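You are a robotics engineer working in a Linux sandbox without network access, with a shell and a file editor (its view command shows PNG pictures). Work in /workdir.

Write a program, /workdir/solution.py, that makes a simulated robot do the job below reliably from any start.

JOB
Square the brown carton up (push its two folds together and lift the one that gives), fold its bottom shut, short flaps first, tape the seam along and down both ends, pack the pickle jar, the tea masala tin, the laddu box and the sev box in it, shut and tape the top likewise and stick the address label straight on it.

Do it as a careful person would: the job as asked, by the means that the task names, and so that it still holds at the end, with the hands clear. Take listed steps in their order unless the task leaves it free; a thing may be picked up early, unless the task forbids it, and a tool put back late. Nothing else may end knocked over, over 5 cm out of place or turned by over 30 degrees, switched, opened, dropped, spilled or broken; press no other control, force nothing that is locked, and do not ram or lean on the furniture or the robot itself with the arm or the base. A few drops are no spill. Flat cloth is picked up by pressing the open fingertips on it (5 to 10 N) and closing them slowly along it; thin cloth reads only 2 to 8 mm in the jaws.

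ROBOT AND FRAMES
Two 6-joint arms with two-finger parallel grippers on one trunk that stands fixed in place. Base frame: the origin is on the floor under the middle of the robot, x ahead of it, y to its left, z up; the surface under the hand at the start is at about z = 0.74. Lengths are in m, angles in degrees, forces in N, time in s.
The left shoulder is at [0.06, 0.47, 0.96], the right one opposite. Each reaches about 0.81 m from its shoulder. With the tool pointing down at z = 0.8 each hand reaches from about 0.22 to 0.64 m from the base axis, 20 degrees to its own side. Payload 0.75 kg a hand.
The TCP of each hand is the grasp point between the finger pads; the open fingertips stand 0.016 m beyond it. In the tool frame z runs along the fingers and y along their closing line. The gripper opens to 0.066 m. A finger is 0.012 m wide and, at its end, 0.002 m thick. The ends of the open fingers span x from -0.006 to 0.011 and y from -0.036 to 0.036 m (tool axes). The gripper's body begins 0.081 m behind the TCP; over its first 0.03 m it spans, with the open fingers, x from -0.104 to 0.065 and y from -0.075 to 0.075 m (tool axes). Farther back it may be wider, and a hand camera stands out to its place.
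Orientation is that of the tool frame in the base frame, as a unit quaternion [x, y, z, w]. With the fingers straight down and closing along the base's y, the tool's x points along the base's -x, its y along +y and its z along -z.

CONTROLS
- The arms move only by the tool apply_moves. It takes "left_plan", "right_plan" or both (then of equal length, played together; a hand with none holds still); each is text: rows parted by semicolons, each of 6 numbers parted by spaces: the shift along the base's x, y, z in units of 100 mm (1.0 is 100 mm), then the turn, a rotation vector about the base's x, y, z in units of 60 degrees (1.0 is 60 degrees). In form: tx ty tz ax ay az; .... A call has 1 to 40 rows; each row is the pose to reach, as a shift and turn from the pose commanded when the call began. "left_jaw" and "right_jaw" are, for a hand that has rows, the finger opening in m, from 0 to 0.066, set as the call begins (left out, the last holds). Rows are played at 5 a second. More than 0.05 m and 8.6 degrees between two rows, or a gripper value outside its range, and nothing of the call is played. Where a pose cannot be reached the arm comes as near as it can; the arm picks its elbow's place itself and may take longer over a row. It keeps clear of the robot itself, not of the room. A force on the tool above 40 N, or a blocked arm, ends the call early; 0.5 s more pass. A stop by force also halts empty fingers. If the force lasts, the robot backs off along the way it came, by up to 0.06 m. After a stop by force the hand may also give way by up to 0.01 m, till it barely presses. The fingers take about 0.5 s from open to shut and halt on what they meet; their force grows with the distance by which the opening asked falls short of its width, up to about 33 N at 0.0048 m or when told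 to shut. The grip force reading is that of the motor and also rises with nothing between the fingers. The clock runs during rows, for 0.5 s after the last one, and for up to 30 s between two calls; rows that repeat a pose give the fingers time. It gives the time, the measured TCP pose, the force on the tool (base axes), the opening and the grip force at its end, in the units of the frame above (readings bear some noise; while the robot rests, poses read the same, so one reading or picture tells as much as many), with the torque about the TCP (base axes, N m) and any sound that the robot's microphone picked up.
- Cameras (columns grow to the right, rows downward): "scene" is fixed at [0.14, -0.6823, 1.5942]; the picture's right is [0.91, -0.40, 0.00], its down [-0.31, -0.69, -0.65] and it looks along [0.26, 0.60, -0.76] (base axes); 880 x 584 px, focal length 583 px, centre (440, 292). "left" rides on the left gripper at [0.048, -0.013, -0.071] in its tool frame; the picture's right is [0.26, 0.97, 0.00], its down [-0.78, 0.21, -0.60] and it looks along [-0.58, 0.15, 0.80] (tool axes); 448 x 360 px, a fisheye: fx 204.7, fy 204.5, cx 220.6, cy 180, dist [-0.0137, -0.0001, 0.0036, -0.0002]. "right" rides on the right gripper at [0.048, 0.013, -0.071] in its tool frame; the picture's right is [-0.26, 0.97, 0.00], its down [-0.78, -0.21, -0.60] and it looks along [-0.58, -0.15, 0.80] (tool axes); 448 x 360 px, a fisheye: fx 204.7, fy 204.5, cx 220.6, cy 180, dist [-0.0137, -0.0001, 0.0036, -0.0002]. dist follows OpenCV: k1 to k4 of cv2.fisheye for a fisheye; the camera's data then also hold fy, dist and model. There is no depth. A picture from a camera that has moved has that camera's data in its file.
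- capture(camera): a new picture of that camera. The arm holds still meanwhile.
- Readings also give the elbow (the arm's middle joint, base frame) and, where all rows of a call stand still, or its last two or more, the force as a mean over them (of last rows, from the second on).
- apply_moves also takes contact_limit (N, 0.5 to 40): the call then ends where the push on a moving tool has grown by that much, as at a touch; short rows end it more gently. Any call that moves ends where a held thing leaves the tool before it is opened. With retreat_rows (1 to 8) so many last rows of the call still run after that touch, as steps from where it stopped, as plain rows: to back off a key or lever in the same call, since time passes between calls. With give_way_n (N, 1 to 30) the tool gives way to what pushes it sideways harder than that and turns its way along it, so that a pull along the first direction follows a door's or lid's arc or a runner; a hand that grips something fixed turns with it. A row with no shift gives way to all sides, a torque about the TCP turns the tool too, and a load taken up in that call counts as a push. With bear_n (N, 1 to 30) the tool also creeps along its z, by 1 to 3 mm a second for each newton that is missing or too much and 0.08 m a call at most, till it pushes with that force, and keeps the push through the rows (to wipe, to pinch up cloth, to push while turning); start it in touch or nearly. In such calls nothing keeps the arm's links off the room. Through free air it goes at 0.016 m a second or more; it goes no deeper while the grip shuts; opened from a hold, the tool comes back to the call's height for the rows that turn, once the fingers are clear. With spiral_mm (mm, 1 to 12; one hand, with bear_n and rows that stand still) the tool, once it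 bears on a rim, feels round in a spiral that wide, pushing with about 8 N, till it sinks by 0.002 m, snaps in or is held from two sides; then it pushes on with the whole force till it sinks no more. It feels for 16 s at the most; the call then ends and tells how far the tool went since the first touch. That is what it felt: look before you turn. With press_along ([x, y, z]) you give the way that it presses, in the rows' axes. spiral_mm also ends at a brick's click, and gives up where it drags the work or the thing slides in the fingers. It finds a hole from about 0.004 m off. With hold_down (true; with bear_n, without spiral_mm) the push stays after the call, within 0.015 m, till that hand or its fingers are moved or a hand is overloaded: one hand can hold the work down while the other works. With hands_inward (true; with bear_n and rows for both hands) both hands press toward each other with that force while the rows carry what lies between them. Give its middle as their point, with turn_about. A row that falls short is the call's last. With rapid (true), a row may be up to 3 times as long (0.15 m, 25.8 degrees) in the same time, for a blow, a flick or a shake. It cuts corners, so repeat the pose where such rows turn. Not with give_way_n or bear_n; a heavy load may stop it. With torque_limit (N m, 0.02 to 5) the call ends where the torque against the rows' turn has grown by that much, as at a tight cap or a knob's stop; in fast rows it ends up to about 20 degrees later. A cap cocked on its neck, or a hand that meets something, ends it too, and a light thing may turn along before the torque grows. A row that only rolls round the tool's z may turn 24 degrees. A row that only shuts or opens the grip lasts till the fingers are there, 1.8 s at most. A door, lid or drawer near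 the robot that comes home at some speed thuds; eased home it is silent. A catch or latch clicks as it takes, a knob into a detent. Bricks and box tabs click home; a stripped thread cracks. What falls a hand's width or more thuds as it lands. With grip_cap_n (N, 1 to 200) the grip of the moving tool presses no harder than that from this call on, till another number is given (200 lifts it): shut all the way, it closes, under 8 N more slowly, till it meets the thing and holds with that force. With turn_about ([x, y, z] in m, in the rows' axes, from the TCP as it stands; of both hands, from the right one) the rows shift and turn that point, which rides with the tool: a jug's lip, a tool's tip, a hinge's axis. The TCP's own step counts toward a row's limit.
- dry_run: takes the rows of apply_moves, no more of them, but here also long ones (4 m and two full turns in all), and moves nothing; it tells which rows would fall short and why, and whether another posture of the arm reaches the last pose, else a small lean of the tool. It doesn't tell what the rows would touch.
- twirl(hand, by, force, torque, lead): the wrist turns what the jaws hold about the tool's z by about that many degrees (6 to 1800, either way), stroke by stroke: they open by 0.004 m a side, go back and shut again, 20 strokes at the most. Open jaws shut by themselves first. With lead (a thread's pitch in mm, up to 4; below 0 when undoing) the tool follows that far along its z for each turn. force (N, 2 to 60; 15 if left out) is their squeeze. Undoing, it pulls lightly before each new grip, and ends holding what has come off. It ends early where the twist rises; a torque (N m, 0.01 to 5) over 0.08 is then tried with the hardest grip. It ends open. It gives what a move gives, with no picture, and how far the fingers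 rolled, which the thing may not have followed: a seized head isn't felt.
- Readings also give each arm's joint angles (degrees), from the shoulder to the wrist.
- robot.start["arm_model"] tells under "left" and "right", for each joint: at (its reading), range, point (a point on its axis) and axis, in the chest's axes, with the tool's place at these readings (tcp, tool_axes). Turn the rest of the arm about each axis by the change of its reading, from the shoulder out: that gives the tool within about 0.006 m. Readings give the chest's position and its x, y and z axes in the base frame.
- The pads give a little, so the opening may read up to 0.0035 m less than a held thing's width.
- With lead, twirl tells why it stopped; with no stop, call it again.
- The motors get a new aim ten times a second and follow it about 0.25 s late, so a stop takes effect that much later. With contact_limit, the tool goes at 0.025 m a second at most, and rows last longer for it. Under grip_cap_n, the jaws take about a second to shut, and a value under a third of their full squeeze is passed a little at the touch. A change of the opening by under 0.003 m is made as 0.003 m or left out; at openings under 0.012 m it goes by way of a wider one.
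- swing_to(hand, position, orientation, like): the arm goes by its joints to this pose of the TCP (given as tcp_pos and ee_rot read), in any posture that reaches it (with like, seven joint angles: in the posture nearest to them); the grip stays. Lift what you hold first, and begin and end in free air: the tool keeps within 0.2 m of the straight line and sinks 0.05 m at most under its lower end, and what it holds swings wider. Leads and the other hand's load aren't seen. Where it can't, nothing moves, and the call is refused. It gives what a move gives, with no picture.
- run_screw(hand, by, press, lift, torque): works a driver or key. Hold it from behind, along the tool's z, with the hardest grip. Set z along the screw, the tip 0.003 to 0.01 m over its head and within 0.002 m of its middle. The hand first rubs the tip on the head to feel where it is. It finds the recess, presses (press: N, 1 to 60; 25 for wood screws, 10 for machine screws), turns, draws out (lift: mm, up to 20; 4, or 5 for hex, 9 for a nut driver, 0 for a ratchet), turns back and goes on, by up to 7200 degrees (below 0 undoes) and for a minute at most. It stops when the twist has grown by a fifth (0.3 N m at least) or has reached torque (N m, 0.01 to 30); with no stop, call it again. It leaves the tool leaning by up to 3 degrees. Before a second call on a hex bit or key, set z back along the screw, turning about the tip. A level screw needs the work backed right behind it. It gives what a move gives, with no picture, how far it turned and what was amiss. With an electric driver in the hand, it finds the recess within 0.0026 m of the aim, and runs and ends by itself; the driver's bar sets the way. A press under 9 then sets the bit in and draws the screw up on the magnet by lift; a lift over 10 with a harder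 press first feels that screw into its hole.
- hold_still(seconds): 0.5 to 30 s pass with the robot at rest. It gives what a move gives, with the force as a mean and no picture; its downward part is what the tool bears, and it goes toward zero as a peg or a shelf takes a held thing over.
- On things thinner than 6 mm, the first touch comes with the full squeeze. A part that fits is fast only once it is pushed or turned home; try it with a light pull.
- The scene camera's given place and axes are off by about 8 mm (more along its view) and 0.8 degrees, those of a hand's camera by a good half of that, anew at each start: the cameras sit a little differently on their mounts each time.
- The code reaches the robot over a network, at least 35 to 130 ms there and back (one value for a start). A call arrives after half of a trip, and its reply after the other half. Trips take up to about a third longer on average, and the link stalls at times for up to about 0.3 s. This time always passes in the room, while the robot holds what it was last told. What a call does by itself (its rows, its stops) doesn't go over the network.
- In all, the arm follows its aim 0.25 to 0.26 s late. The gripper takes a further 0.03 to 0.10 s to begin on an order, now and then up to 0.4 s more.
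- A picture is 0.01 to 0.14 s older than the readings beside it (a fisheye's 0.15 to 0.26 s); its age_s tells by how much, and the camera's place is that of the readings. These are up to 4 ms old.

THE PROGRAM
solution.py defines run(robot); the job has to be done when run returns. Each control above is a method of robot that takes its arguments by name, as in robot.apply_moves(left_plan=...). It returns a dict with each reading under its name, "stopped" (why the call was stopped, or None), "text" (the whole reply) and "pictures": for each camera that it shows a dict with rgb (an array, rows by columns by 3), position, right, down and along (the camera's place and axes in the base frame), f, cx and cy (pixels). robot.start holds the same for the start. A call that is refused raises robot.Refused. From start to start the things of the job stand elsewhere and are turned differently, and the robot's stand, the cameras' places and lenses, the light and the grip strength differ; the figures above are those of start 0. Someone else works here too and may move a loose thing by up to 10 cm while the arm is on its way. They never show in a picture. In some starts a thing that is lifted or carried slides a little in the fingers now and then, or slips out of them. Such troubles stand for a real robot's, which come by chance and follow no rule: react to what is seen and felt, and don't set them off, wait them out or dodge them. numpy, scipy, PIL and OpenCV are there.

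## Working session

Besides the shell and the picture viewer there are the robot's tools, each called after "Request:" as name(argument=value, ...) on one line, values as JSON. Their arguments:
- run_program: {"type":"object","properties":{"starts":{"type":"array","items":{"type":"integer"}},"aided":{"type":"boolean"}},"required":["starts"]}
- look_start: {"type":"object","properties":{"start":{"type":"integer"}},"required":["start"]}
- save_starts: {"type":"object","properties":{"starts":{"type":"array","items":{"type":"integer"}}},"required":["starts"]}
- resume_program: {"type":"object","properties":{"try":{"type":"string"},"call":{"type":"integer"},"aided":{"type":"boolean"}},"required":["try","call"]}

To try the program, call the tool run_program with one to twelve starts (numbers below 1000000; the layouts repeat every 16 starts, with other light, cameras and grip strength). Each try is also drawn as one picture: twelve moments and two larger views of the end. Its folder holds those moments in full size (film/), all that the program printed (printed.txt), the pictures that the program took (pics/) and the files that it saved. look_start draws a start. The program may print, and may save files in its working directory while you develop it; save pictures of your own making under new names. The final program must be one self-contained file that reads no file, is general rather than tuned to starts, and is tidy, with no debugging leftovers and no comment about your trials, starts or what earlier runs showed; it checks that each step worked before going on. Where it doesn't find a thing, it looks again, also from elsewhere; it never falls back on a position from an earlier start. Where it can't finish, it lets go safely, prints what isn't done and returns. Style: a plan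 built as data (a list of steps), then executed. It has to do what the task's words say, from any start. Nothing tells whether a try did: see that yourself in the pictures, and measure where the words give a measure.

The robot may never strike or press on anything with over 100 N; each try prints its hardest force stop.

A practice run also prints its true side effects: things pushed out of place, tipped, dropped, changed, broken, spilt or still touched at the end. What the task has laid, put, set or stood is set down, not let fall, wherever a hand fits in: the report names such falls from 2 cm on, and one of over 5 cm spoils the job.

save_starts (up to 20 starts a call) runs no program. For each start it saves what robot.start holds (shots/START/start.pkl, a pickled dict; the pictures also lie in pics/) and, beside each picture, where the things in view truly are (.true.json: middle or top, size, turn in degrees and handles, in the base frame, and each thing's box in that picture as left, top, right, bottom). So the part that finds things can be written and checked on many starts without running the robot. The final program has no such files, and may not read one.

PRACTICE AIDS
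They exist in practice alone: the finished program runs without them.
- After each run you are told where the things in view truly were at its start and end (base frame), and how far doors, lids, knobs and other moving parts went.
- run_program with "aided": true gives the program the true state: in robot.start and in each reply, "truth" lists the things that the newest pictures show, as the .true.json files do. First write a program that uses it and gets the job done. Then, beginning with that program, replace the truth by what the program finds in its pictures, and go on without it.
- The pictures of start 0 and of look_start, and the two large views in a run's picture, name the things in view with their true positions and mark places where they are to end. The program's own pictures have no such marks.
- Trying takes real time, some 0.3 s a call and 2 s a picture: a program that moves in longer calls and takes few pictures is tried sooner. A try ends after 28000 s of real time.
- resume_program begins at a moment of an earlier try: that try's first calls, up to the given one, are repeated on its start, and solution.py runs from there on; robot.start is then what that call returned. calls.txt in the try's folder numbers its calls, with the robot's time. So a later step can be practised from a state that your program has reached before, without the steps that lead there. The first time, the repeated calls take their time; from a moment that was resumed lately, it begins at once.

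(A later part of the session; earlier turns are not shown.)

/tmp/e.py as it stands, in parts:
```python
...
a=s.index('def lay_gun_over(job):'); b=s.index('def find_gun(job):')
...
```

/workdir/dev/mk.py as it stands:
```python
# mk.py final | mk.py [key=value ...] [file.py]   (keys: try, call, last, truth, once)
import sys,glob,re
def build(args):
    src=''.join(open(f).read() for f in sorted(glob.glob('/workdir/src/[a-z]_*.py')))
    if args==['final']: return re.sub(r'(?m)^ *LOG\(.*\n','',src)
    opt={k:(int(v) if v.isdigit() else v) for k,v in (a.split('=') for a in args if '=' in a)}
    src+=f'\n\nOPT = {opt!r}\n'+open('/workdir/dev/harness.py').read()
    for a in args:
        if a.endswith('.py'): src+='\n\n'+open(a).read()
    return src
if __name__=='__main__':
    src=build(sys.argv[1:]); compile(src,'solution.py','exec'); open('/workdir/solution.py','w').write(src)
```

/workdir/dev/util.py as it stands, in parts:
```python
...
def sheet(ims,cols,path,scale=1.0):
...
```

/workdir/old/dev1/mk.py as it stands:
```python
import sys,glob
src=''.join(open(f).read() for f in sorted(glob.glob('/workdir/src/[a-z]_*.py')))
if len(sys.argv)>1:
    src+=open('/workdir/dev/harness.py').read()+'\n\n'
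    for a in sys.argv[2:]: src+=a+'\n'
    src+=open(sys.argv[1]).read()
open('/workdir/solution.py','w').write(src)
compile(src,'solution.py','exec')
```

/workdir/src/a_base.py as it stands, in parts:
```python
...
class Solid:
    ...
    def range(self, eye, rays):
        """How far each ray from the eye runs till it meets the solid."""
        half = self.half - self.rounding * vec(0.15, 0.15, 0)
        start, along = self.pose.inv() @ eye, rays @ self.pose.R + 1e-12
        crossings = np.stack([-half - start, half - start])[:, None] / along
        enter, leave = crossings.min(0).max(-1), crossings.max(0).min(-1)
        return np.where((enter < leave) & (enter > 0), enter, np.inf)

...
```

```bash
cd /workdir; cat runs/103_start316/printed.txt; ls runs/103_start314/pics | grep png | tr '\n' ' '; echo; ls runs/103_start316/pics | grep png | tr '\n' ' '; ls runs/103_start314 runs/103_start314/film
```

```text
Hitch at 452 s: there is no free way for the right arm.
Hitch at 501 s: the tape has gaps.
Hitch at 651 s: a move was stopped in row 22 (right hand): the force on the tool passed its limit at 40 N (the readings are from after the stop).
Hitch at 908 s: something is in the way of the sev box.
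The carton is packed, taped and labelled.
000_left.png 000_right.png 000_scene.png 001_scene.png 002_right.png 006_right.png 008_right.png 011_right.png 013_right.png 016_right.png 018_right.png 020_right.png 025_left.png 027_left.png 030_left.png 032_left.png 034_left.png 037_left.png 040_left.png 042_left.png 045_right.png 047_right.png 050_left.png 051_right.png 097_left.png 098_right.png 100_left.png 101_right.png 142_left.png 143_right.png 153_left.png 154_right.png 157_left.png 158_right.png 167_left.png 168_right.png 170_left.png 171_right.png 181_left.png 182_right.png 185_left.png 186_right.png 195_left.png 196_right.png 198_left.png 199_right.png 205_left.png 206_right.png 208_left.png 209_right.png 227_left.png 228_right.png 230_right.png 232_right.png 238_right.png 240_right.png 253_right.png 255_right.png 263_right.png 268_right.png 270_left.png 271_right.png 273_left.png 275_right.png 282_left.png 283_right.png 285_left.png 286_right.png 294_left.png 295_right.png 297_left.png 298_right.png 307_left.png 308_right.png 310_left.png 311_right.png 316_left.png 317_right.png 320_left.png 321_right.png 326_left.png 327_right.png 330_left.png 332_left.png 339_left.png 345_left.png 347_left.png 349_left.png 355_left.png 362_left.png 364_left.png 366_left.png 373_left.png 374_right.png 378_left.png 380_left.png 382_left.png 388_left.png 394_left.png 396_left.png 399_left.png 405_left.png 411_left.png 413_left.png 414_right.png 416_left.png 418_left.png 419_right.png 425_left.png 426_right.png 428_left.png 429_right.png 434_left.png 435_right.png 437_left.png 438_right.png 447_left.png 448_right.png 450_left.png 451_right.png 456_left.png 457_right.png 460_left.png 461_right.png 477_left.png 478_right.png 480_right.png 482_right.png 487_right.png 489_right.png 501_right.png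 503_right.png 510_right.png 515_right.png 518_left.png 519_right.png 521_left.png 523_right.png 526_right.png 528_right.png 539_left.png 540_right.png 543_right.png 557_left.png 558_right.png 565_left.png 566_right.png 569_right.png 583_left.png 584_right.png 591_left.png 592_right.png 595_right.png 609_left.png 610_right.png 617_left.png 618_right.png 621_right.png 634_left.png 635_right.png 643_left.png 644_right.png 647_right.png 660_left.png 661_right.png 
000_left.png 000_right.png 000_scene.png 001_scene.png 002_right.png 006_right.png 008_right.png 010_right.png 013_right.png 015_right.png 018_right.png 020_right.png 025_left.png 027_left.png 030_left.png 032_left.png 035_left.png 037_left.png 039_left.png 042_left.png 044_left.png 046_right.png 049_right.png 053_right.png 059_left.png 060_right.png 064_right.png 070_left.png 071_right.png 074_left.png 075_right.png 111_left.png 112_right.png 122_left.png 123_right.png 126_left.png 127_right.png 136_left.png 137_right.png 140_right.png 142_right.png 144_right.png 147_right.png 155_right.png 161_right.png 164_left.png 165_right.png 174_left.png 175_right.png 177_left.png 178_right.png 184_left.png 185_right.png 187_left.png 188_right.png 206_left.png 207_right.png 209_right.png 211_right.png 217_right.png 220_right.png 233_right.png 235_right.png 248_right.png 254_right.png 257_left.png 258_right.png 260_left.png 261_right.png 263_left.png 265_right.png 273_left.png 274_right.png 276_right.png 278_right.png 284_right.png 287_right.png 299_right.png 301_right.png 310_right.png 315_right.png 318_left.png 319_right.png 321_left.png 323_right.png 325_left.png 326_right.png 337_left.png 338_right.png 345_left.png 346_right.png 348_left.png 349_right.png 356_left.png 357_right.png 360_left.png 361_right.png 369_left.png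 370_right.png 372_left.png 373_right.png 378_left.png 379_right.png 382_left.png 383_right.png 388_left.png 389_right.png 392_left.png 394_left.png 400_left.png 407_left.png 409_left.png 411_left.png 417_left.png 423_left.png 425_left.png 427_left.png 434_left.png 440_left.png 442_left.png 444_left.png 450_left.png 465_left.png 466_right.png 469_left.png 471_left.png 477_left.png 483_left.png 486_left.png 487_right.png 489_left.png 491_left.png 492_right.png 497_left.png 498_right.png 500_left.png 501_right.png 506_left.png 507_right.png 509_left.png 510_right.png 519_left.png 520_right.png 522_left.png 523_right.png 528_left.png 529_right.png 531_left.png 532_right.png 548_left.png 549_right.png 551_right.png 553_right.png 559_right.png 562_right.png 573_right.png 575_right.png 584_right.png 589_right.png 591_left.png 592_right.png 594_left.png 596_right.png 602_left.png 603_right.png 605_right.png 607_right.png 609_right.png 617_right.png 622_right.png 625_right.png 627_right.png 644_left.png 645_right.png 651_left.png 652_right.png runs/103_start314:
calls.txt
film
film.png
pics
printed.txt
solution.py

runs/103_start314/film:
00_0s.png
01_37s.png
02_85s.png
03_122s.png
04_177s.png
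05_297s.png
06_420s.png
07_689s.png
08_813s.png
09_951s.png
10_1178s.png
11_1370s.png
```

```bash
cd /workdir; sed -n '96,270p' src/m_pack.py; cat > /tmp/t.py <<'E'
from off import *
d='/workdir/runs/103_start314/pics/'
fs=[d+n+'.png' for n in '519_right 521_left 523_right 526_right 528_right 539_left 540_right 543_right 558_right 566_right 569_right 647_right'.split()]
sheet(fs,3,'/tmp/a.png')
E
cd dev; PYTHONPATH=/workdir/dev:$PYTHONPATH python3 /tmp/t.py
```

```text
# ---------------------------------------------------------------- the label

LABEL_BALLS = np.array([(*(turn(Y, 43) @ vec(x, y, 0) - 0.057 * X), 0.02) for x in (0.04, 0.095) for y in (-0.02, 0.02)])
PULL = (vec(-0.043, 0, 0.026), vec(-0.033, 0, 0.075), vec(-0.033, 0, 0.135))


def label_grip(swing, dip, camera_up):
    """The tool's pose in the label's frame, with its pads on the end that stands out from the feeder."""
    R = turn(Y, dip)
    return tool(vec(-0.048, 0, 0), R @ turn(Z, swing) @ X, R @ Z * (swing if camera_up else -swing)).ahead(-0.016)


def label_spots(carton):
    """The places where the label lies straight on the carton's top."""
    return [carton.top @ Pose((0, across, BOARD / 2), turn(Z, about_face)) for across in (-0.02, 0.02) for about_face in (0, 180)]


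def laying(spot, grip):
    """The way of the hand that lays the hanging label down, free end first, without dragging it."""
    heights = (0.07, 0.06, 0.05, 0.04, 0.03, 0.024)
    return [spot @ grip.shifted(vec(0.1 - np.sqrt(0.01 - height ** 2), 0, height)) for height in heights]


def label_leg(spot, grip):
    """The hand's way as it lays the label and draws its fingers off the end."""
    way = laying(spot, grip)
    return Leg([way[0], way[-1], way[-1].shifted(-0.05 * spot.R[:, 0])], 0.008, PANELS)


def pinning(spot, height, *form):
    """The pose of the left hand with its fingertips over the label's free end."""
    return tips_at(spot @ vec(0.04, 0, height), attitude(*form))


def pin_choice(job, spot):
    """The left hand's options for pinning the label at a spot, and the ways that they stand for."""
    forms = attitudes(job.carton.top.R[:, 1], (10, 25, 40), (-40, -20, 0, 20, 40), range(0, 360, 30))
    return forms, lambda hand, *form: [Leg([pinning(spot, height, *form) for height in (0.04, 0.004)], 0.0, PANELS)]


def rated_spots(job):
    """The places for the label, each with the room that the left hand lacks there."""
    return [(spot, AMPLE - job.ranked("left", *pin_choice(job, spot))[0][0]) for spot in label_spots(job.carton)]


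def take_label(job):
    """Pulls the label off its feeder, with a grip from which it can be laid on the carton."""
    job.note_let_go("right")
    place = job.find(LABEL)

    def legs(hand, spot, lack, *form):
        grip = label_grip(*form)
        return [Leg([place @ grip.shifted(by) for by in (PULL[0], -0.035 * X, 0 * X)], 0.03, [LABEL]), label_leg(spot, grip)]

    def cost(spot, lack, swing, dip, camera_up):
        return 0.7 * lack + 1e-4 * (abs(abs(swing) - 65) + abs(dip - 30)) + 0.008 * (not camera_up)
    forms = list(product([*range(-90, -39, 5), *range(40, 91, 5)], (25, 30, 38), (True, False)))
    *_, swing, dip, camera_up = job.choose("right", [spot + form for spot in rated_spots(job) for form in forms], legs, cost)
    grip = label_grip(swing, dip, camera_up)
    job.travel(right=place @ grip.shifted(vec(-0.035, 0, 0.015)), jaws={"right": 0.066}, rest=2)
    place = job.confirm(LABEL) if camera_up else place
    job.move(right=[place @ grip.shifted(-back * X) for back in (0.035, 0.017)], jaws={"right": 0.03}, speed=0.04, rest=1)
    job.move(right=place @ grip, speed=0.04, rest=1)
    job.move(jaws={"right": 0.0}, rest=4, free=False)
    job.note_held("right", LABEL, grip, LABEL_BALLS)
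    job.move(right=[place @ grip.shifted(by) for by in PULL], speed=0.05)


def pin_label(job, spot, form):
    """Presses the left fingertips on the label, further and further till the carton holds them well back."""
    job.travel(left=pinning(spot, 0.04, *form), jaws={"left": 0.0}, rest=1)
    job.move(left=pinning(spot, 0.008, *form), speed=0.05, rest=1)
    for height in (-0.005, -0.009, -0.013, -0.017):
        job.move(left=pinning(spot, height, *form), speed=0.03, rest=2, free=False)
        if job.pose("left").p[2] - job.goal("left").p[2] > 0.008:
            break


def lay_label(job):
    """Lays the label on the carton; the left hand pins it there while the right one lets go.

    The right jaws shut again afterwards, so that they hold the label anew if it has stayed on a finger."""
    grip = job.held["right"][1]
    job.note_held("right", LABEL, grip, LABEL_BALLS)
    spot, _ = job.choose("right", rated_spots(job), lambda hand, spot, lack: [label_leg(spot, grip)],
                         lambda spot, lack: 0.7 * lack)
    way = laying(spot, grip)
    form = job.choose("left", *pin_choice(job, spot), beside=job.sweep("right", Leg(way[-1:], 0.008)))
    job.travel(right=way[0].shifted(0.03 * Z), rest=2)
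    job.note_held("right", LABEL, grip, LABEL_BALLS[:0])
    job.move(right=way, speed=0.04, rest=1)
    pin_label(job, spot, form)
    loose = way[-1].shifted(0.003 * Z)
    job.move(right=loose, jaws={"right": 0.008}, rest=4, free=False)
    job.move(right=loose.shifted(-0.05 * spot.R[:, 0]), speed=0.03, free=False)
    job.back_off("right")
    job.move(left=[pinning(spot, height, *form) for height in (0.008, 0.04)], jaws={"right": 0.0})


def label_on_feeder(job):
    target = job.places[LABEL] @ focus(LABEL)
    view = job.peek("right", target, heading(target - shoulder("right")), 75, 0.28)
    return find_thing([view], LABEL, job.places[LABEL])[1] > 0.5


def label_on_carton(job):
    """Where the last look shows the label on the carton's top, or None."""
    def pose(values):
        return job.carton.top @ flat_pose(*values, BOARD / 2)

    def build(values):
        return [THINGS[LABEL].parts[-1].placed(pose(values))]

    def score(values):
        return overlap(job.views, build(values)) if (np.abs(values[:2]) < (0.05, 0.04)).all() else -np.inf
    starts = [vec(0, across, 0) for across in (-0.02, 0.02)]
    starts += [climb(score, start, (0.01, 0.01, 8))[0] for start in starts]
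    values, quality = max((fit_edges(job.views, build, start, vec(0.005, 0.005, 4)) for start in starts), key=lambda fit: fit[1])
    LOG('  label', values, round(quality, 2))
    return pose(values) if quality > 0.6 else None


def stick_label(job):
    if label_on_carton(job) is None:
        job.park("left")
        if not job.holds(LABEL) or label_on_feeder(job):
            take_label(job)
        lay_label(job)
        job.look()
    if label_on_carton(job) is None:
        raise Failure("the label isn't on the carton")
    job.note_let_go("right")


def smooth_label(job):
    """Presses the label on from end to end, with a fingertip near each of its long edges."""
    spot = label_on_carton(job) or label_spots(job.carton)[0]

    def dabs(heights, *form):
        return [tips_at(spot @ vec(x, 0, z), attitude(*form)) for x in np.linspace(0.048, -0.048, 5) for z in heights]

    def legs(hand, *form):
        return [Leg(dabs([0.003], *form), 0.054, PANELS)]
    choice = attitudes(spot.R[:, 0], range(-40, 41, 10), [0], (0, 180)), legs, lambda azimuth, lean, *_: 1e-4 * abs(lean)
    hand = max(HANDS, key=lambda hand: job.ranked(hand, *choice)[0][0])
    job.park(other(hand))
    way = dabs((0.012, -0.008, 0.012), *job.choose(hand, *choice))
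    job.travel(**{hand: way[0].shifted(0.02 * Z)}, jaws={hand: 0.054})
    job.move(**{hand: way + [way[-1].shifted(0.03 * Z)]}, speed=0.04)
    job.look()
    spot = label_on_carton(job)
    if spot is None or abs(wrap(heading(spot.R[:, 0]) - job.carton.yaw, 180)) > 8:
        raise Failure("the label doesn't lie straight on the carton")
```

View /tmp/a.png

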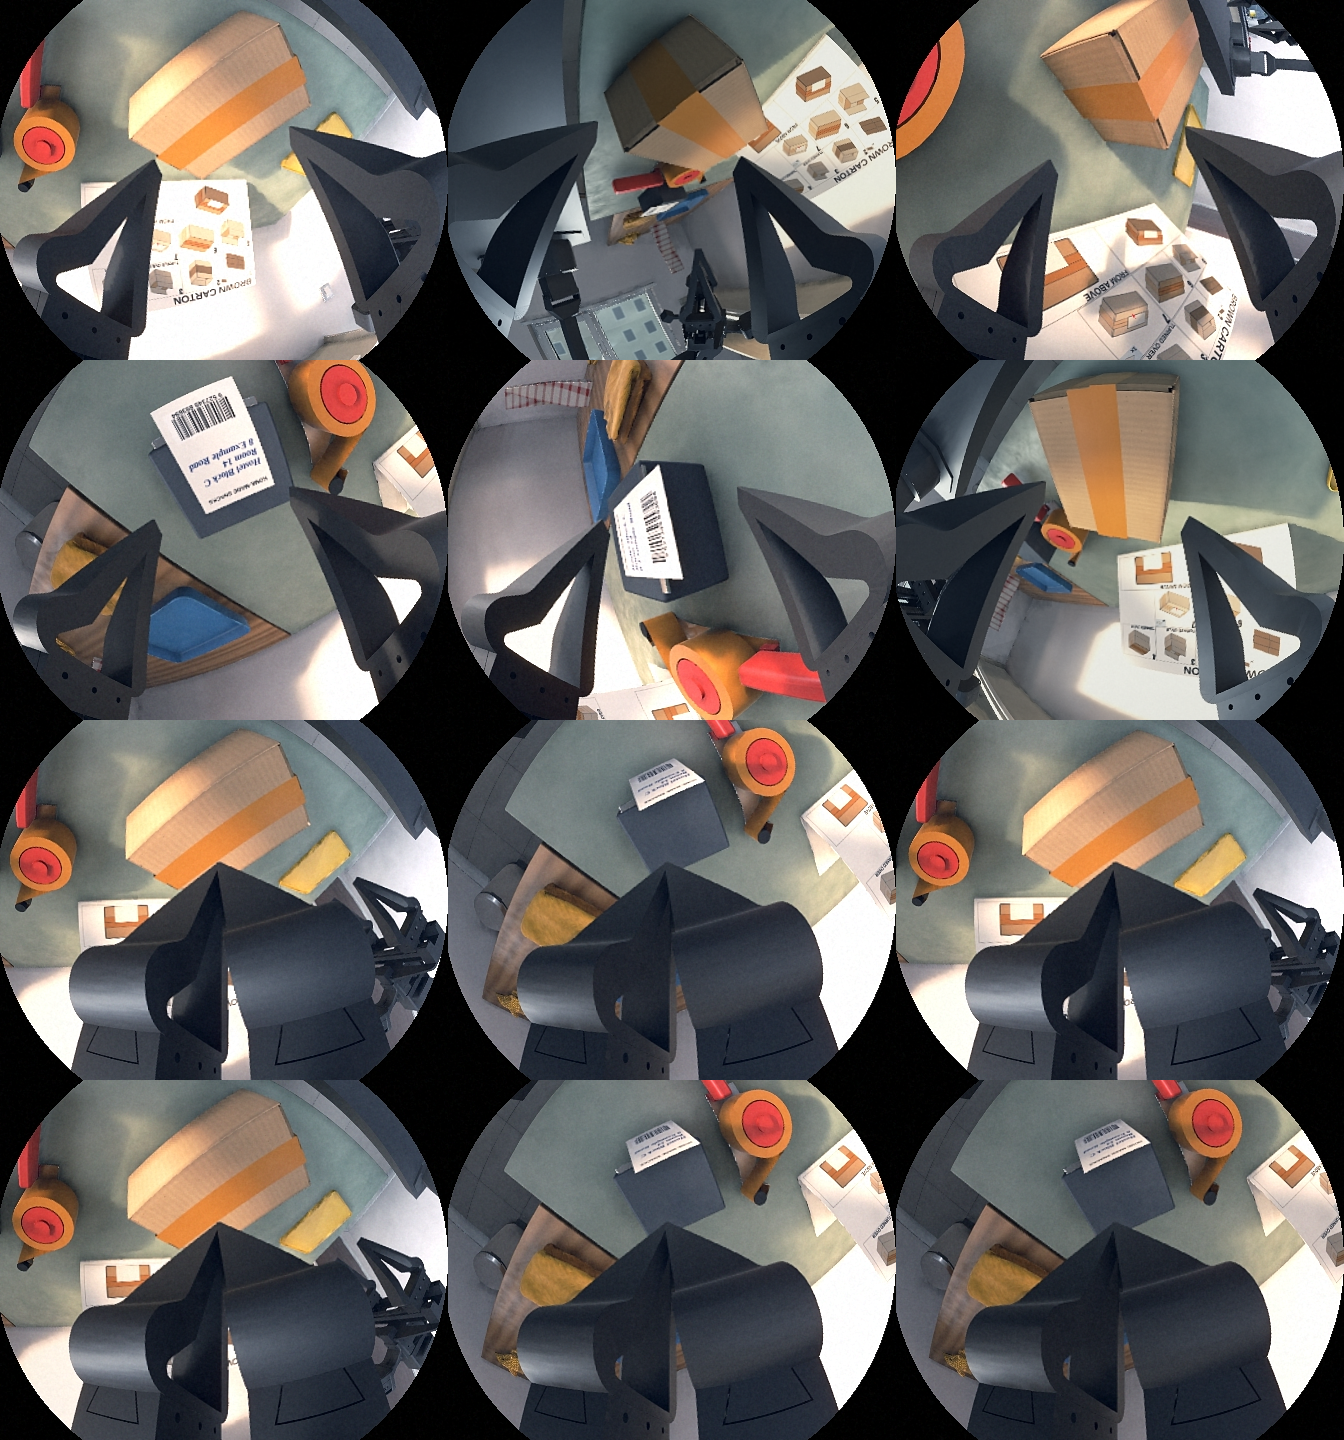

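```bash
cd /workdir; cat > /tmp/t.py <<'E'
import glob,os,re
from PIL import Image, ImageDraw
def idx(d):
    return sorted((int(os.path.basename(f)[:3]), os.path.basename(f)[4:-4], f) for f in glob.glob(d+'/pics/*.png'))
rows=[]
for s in range(312,324):
    L=idx(f'/workdir/runs/103_start{s}')
    ends=[i for i in range(2,len(L)-1) if L[i][1]=='left' and L[i+1][1]=='right' and L[i+1][0]-L[i][0]==2 and L[i-1][1]=='right' and L[i-2][1]=='left' and L[i-1][0]-L[i-2][0]==1 and L[i][0]>150]
    # last run of lone left pictures = packing
    lone=[i for i in range(2,len(L)-2) if L[i][1]==L[i-1][1]==L[i-2][1]=='left' and L[i][0]>250]
    print(s,[L[i][0] for i in ends],L[lone[-1]][0])
    top=ends[-1]; bot=[i for i in ends if i<lone[0]][-1]
    rows.append((s,[L[bot-2][2],L[bot][2],L[bot+1][2],L[lone[-1]][2],L[top][2],L[top+1][2]]))
W,H=300,241
for k,part in enumerate((rows[:6],rows[6:])):
    im=Image.new('RGB',(W*6,H*len(part)))
    for r,(s,fs) in enumerate(part):
        for c,f in enumerate(fs):
            im.paste(Image.open(f).convert('RGB').resize((W,H)),(c*W,r*H))
            ImageDraw.Draw(im).text((c*W+2,r*H+2),f'{s} {os.path.basename(f)[:-4]}',fill=(255,0,0))
    im.save(f'/tmp/{"ab"[k]}.png')
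E
python3 /tmp/t.py
```

```text
312 [234, 467] 359
313 [258, 468] 360
314 [273, 521] 413
315 [470] 362Traceback (most recent call last):
  File "/tmp/t.py", line 12, in <module>
    top=ends[-1]; bot=[i for i in ends if i<lone[0]][-1]
                      ~~~~~~~~~~~~~~~~~~~~~~~~~~~~~~^^^^
IndexError: list index out of range
```

View /tmp/a.png

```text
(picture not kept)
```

View /tmp/b.png

```text
The path /tmp/b.png does not exist. Please provide a valid path.
```

```bash
cd /workdir; sed -i 's/L\[i+1\]\[0\]-L\[i\]\[0\]==2/2<=L[i+1][0]-L[i][0]<=4/; s/bot=\[i for i in ends if i<lone\[0\]\]\[-1\]/bot=[i for i in ends if i<lone[-1] and L[i][0]<L[lone[-1]][0]-60][-1]/' /tmp/t.py; rm -f /tmp/a.png; python3 /tmp/t.py
```

```text
312 [234, 467] 359
313 [220, 258, 468] 360
314 [273, 521] 413
315 [218, 470] 362
316 [263, 321, 594] 486
317 [221, 455] 347
318 [240, 476] 364
319 [210, 467] 359
320 [232, 482] 372
321 [231, 463] 356
322 [256, 507] 397
323 [230, 462] 355
```

View /tmp/a.png

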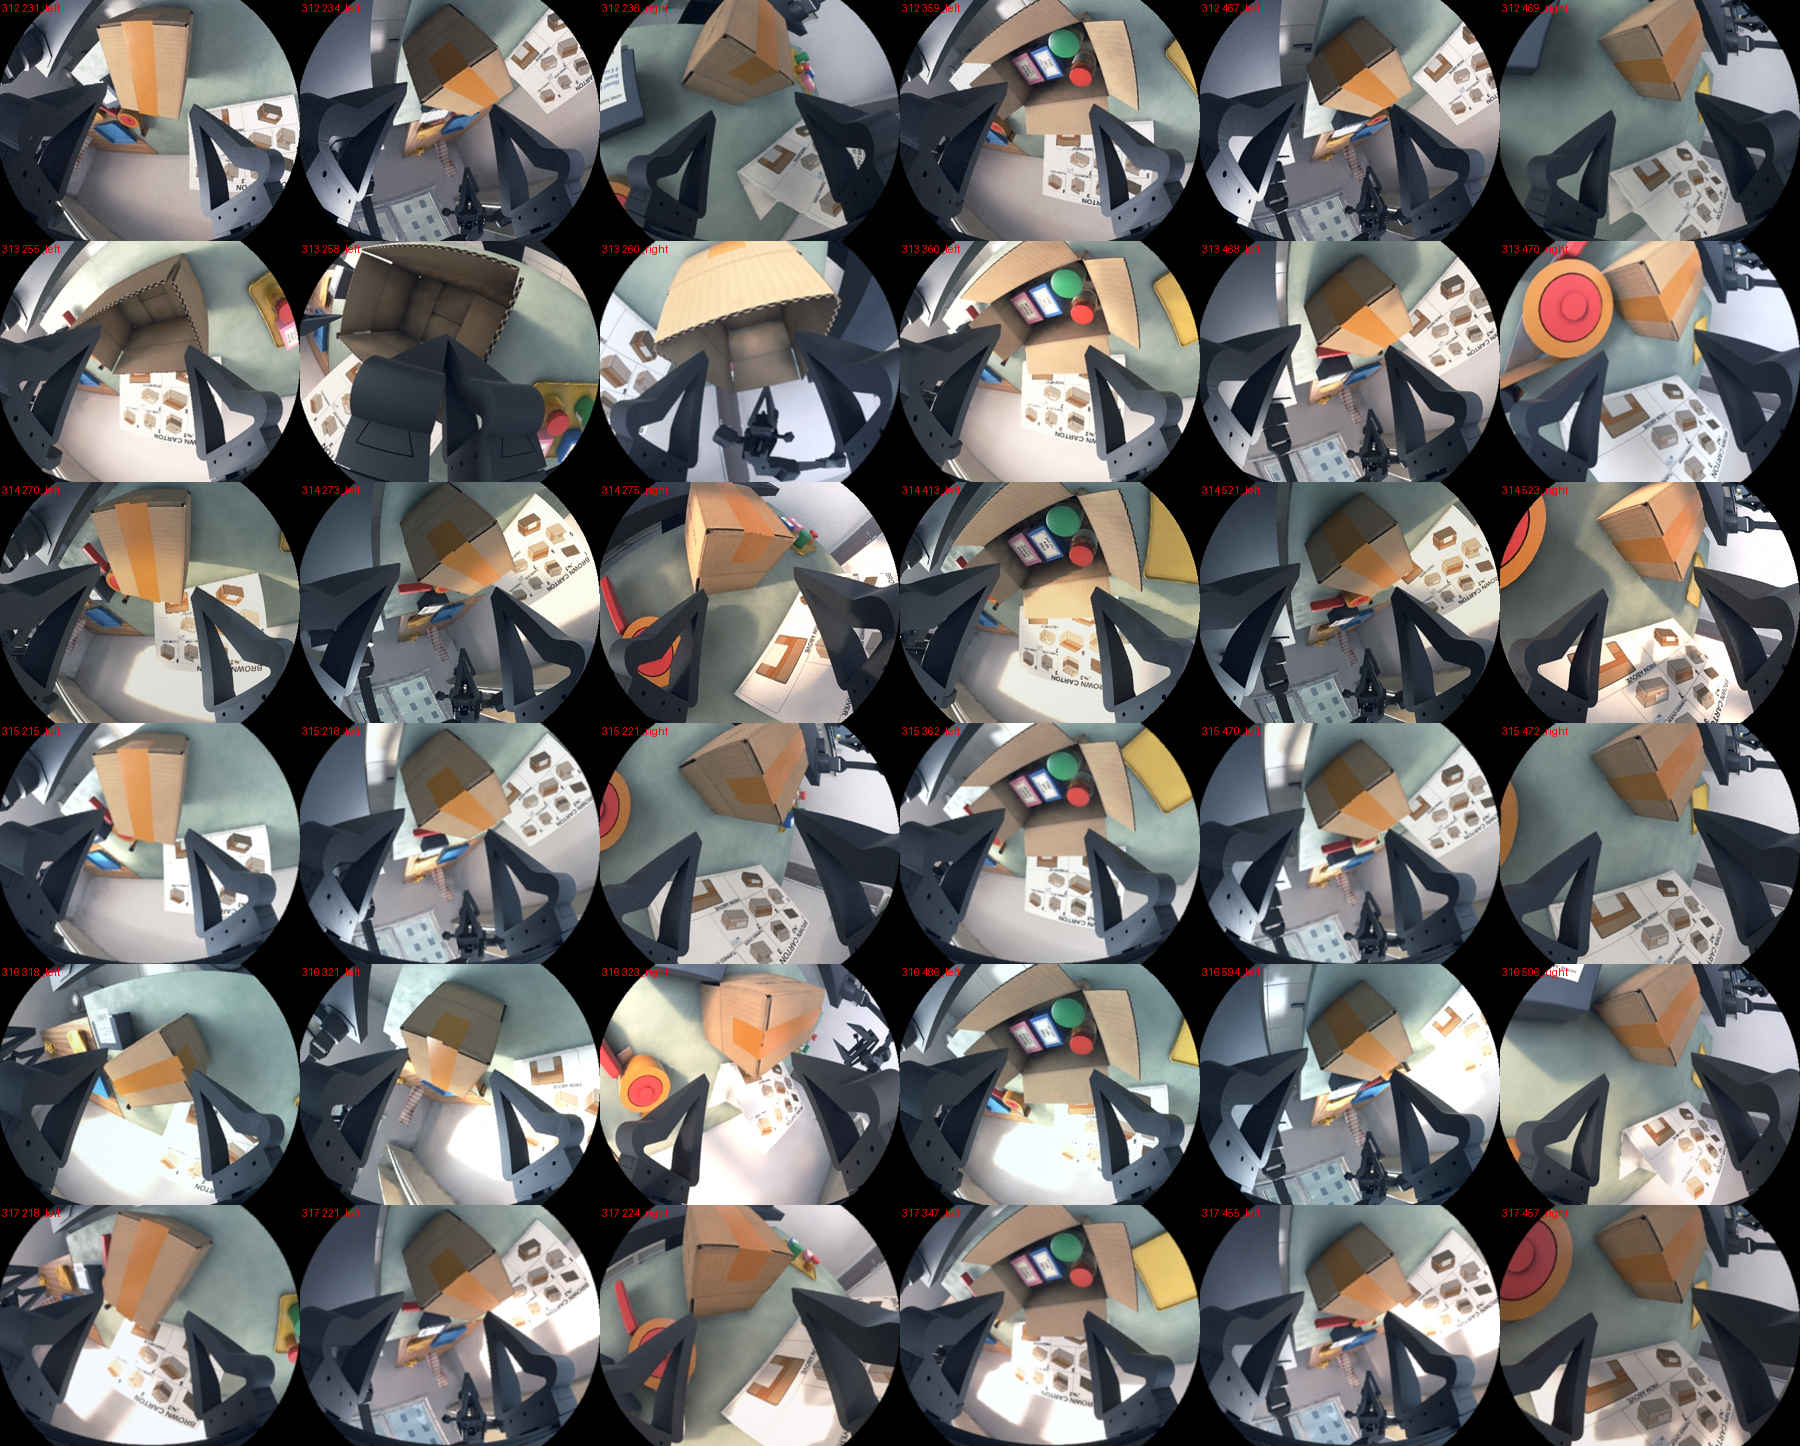

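View /tmp/b.png

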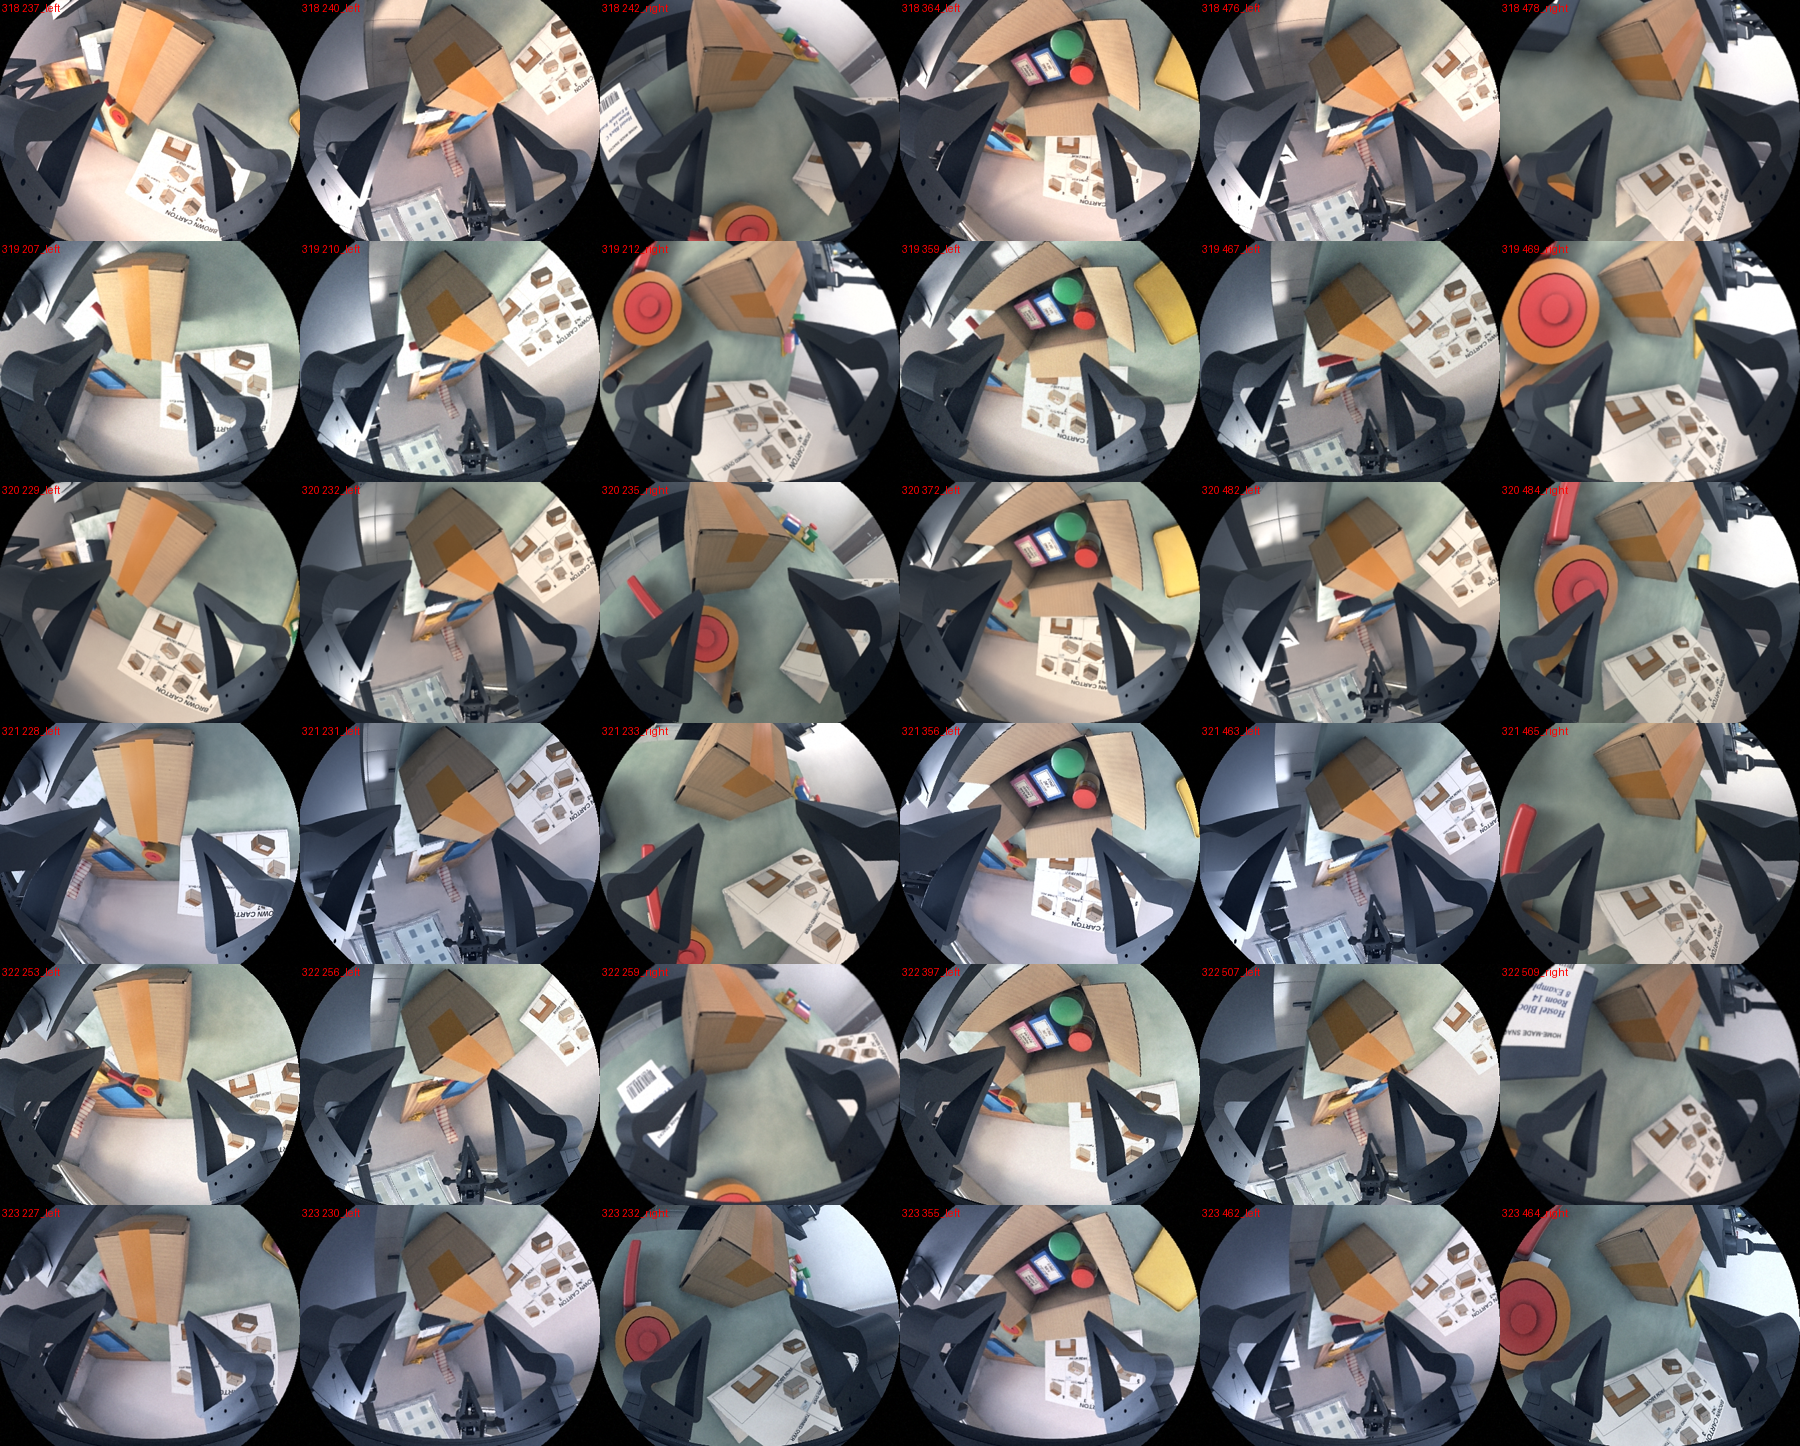

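```bash
cd /workdir; cat > /tmp/t.py <<'E'
from off import *
import glob,os
fs=sorted(f for f in glob.glob('/workdir/runs/103_start313/pics/*.png') if 216<=int(os.path.basename(f)[:3])<=224)
print(fs)
sheet(fs,4,'/tmp/a.png')
E
(cd dev; PYTHONPATH=/workdir/dev:$PYTHONPATH python3 /tmp/t.py); cmp solution.py runs/103_start314/solution.py && echo "same as swept"; wc -l solution.py; grep -n -E "LOG|open\(|truth|pickle\.|imwrite|\.save|np\.load|TODO|debug|start [0-9]|trial|sleep" solution.py | head; grep -n "print(" solution.py; grep -n -E "^(import|from)" solution.py; python3 -m pyflakes solution.py 2>&1 | head; for s in $(seq 312 323); do echo "$s: $(tr '\n' '|' < runs/103_start$s/printed.txt | cut -c1-420)"; done
```

```text
['/workdir/runs/103_start313/pics/217_left.png', '/workdir/runs/103_start313/pics/218_right.png', '/workdir/runs/103_start313/pics/220_left.png', '/workdir/runs/103_start313/pics/223_right.png']
same as swept
2740 solution.py
300:    """What lies between an arm's readings and the truth: the joints' zeros and the camera's seat."""
744:                trial = score(values + move)
745:                if trial > best:
746:                    values, best = values + move, trial
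791:        def gaps(trial):
792:            solids = build(trial)
796:        values = least_squares(lambda trial: np.r_[gaps(trial) * np.nan_to_num(weights), (trial - first) / spread],
2722:            print(f"Hitch at {job.state['time_s']:.0f} s: {trouble}.")
2731:    print(f"Stopped, as {trouble}. Not done:", "; ".join(words for words, *_ in PLAN[index:]))
2740:    print("The carton is packed, taped and labelled.")
6:import re
7:from collections import namedtuple
8:from contextlib import contextmanager, suppress
9:from functools import cached_property
10:from itertools import product
12:import cv2
13:import numpy as np
14:from scipy import ndimage
15:from scipy.optimize import least_squares
16:from scipy.spatial.transform import Rotation
python3.13: No module named pyflakes
312: The carton is packed, taped and labelled.|
313: Hitch at 616 s: the laddu box isn't where it was.|Hitch at 990 s: there is no free way for the right arm.|The carton is packed, taped and labelled.|
314: Hitch at 107 s: the fold did not give.|Hitch at 704 s: the laddu box isn't where it was.|Hitch at 1089 s: a move was stopped in row 8 (right hand): the held thing left the tool.|Hitch at 1142 s: the label isn't on the carton.|Hitch at 1196 s: the label isn't on the carton.|Hitch at 1250 s: the label isn't on the carton.|Hitch at 1304 s: the label isn't on the carton.|Hitch at 1359 s: the label isn't on the carton.|St
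315: Hitch at 637 s: a move was stopped in row 6 (left hand): the held thing left the tool.|The carton is packed, taped and labelled.|
316: Hitch at 452 s: there is no free way for the right arm.|Hitch at 501 s: the tape has gaps.|Hitch at 651 s: a move was stopped in row 22 (right hand): the force on the tool passed its limit at 40 N (the readings are from after the stop).|Hitch at 908 s: something is in the way of the sev box.|The carton is packed, taped and labelled.|
317: The carton is packed, taped and labelled.|
318: The carton is packed, taped and labelled.|
319: Hitch at 572 s: the tea masala tin was missed.|The carton is packed, taped and labelled.|
320: Hitch at 601 s: the tea masala tin isn't where it was.|The carton is packed, taped and labelled.|
321: The carton is packed, taped and labelled.|
322: Hitch at 84 s: a move was stopped in row 3 (left hand): the force on the tool passed its limit at 50 N (the readings are from after the stop).|Hitch at 702 s: the tea masala tin isn't where it was.|The carton is packed, taped and labelled.|
323: Hitch at 188 s: a flap catches on something.|Hitch at 219 s: a flap catches on something.|The carton is packed, taped and labelled.|
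```

View /tmp/a.png

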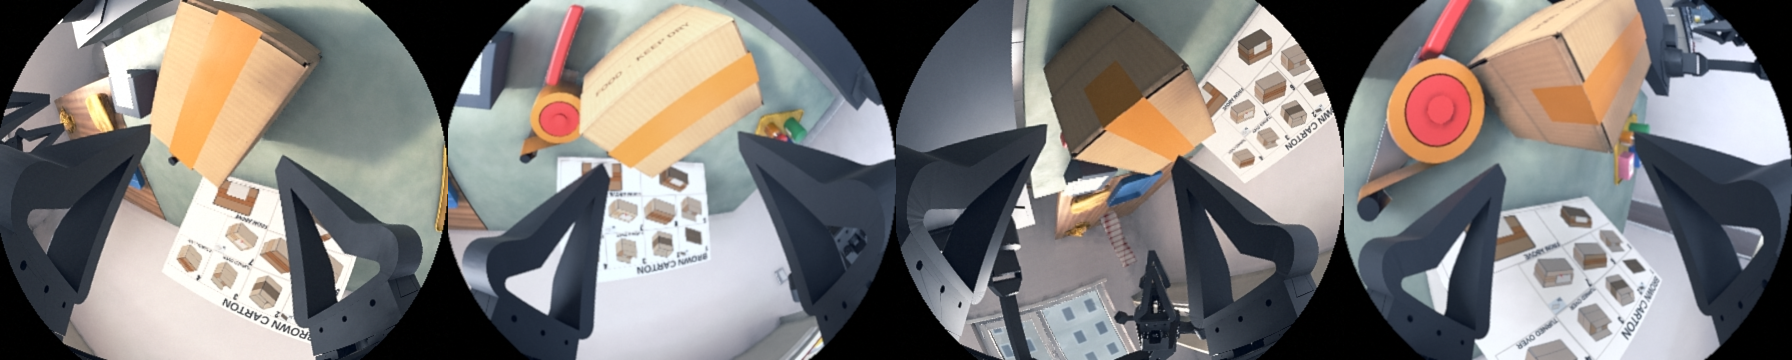

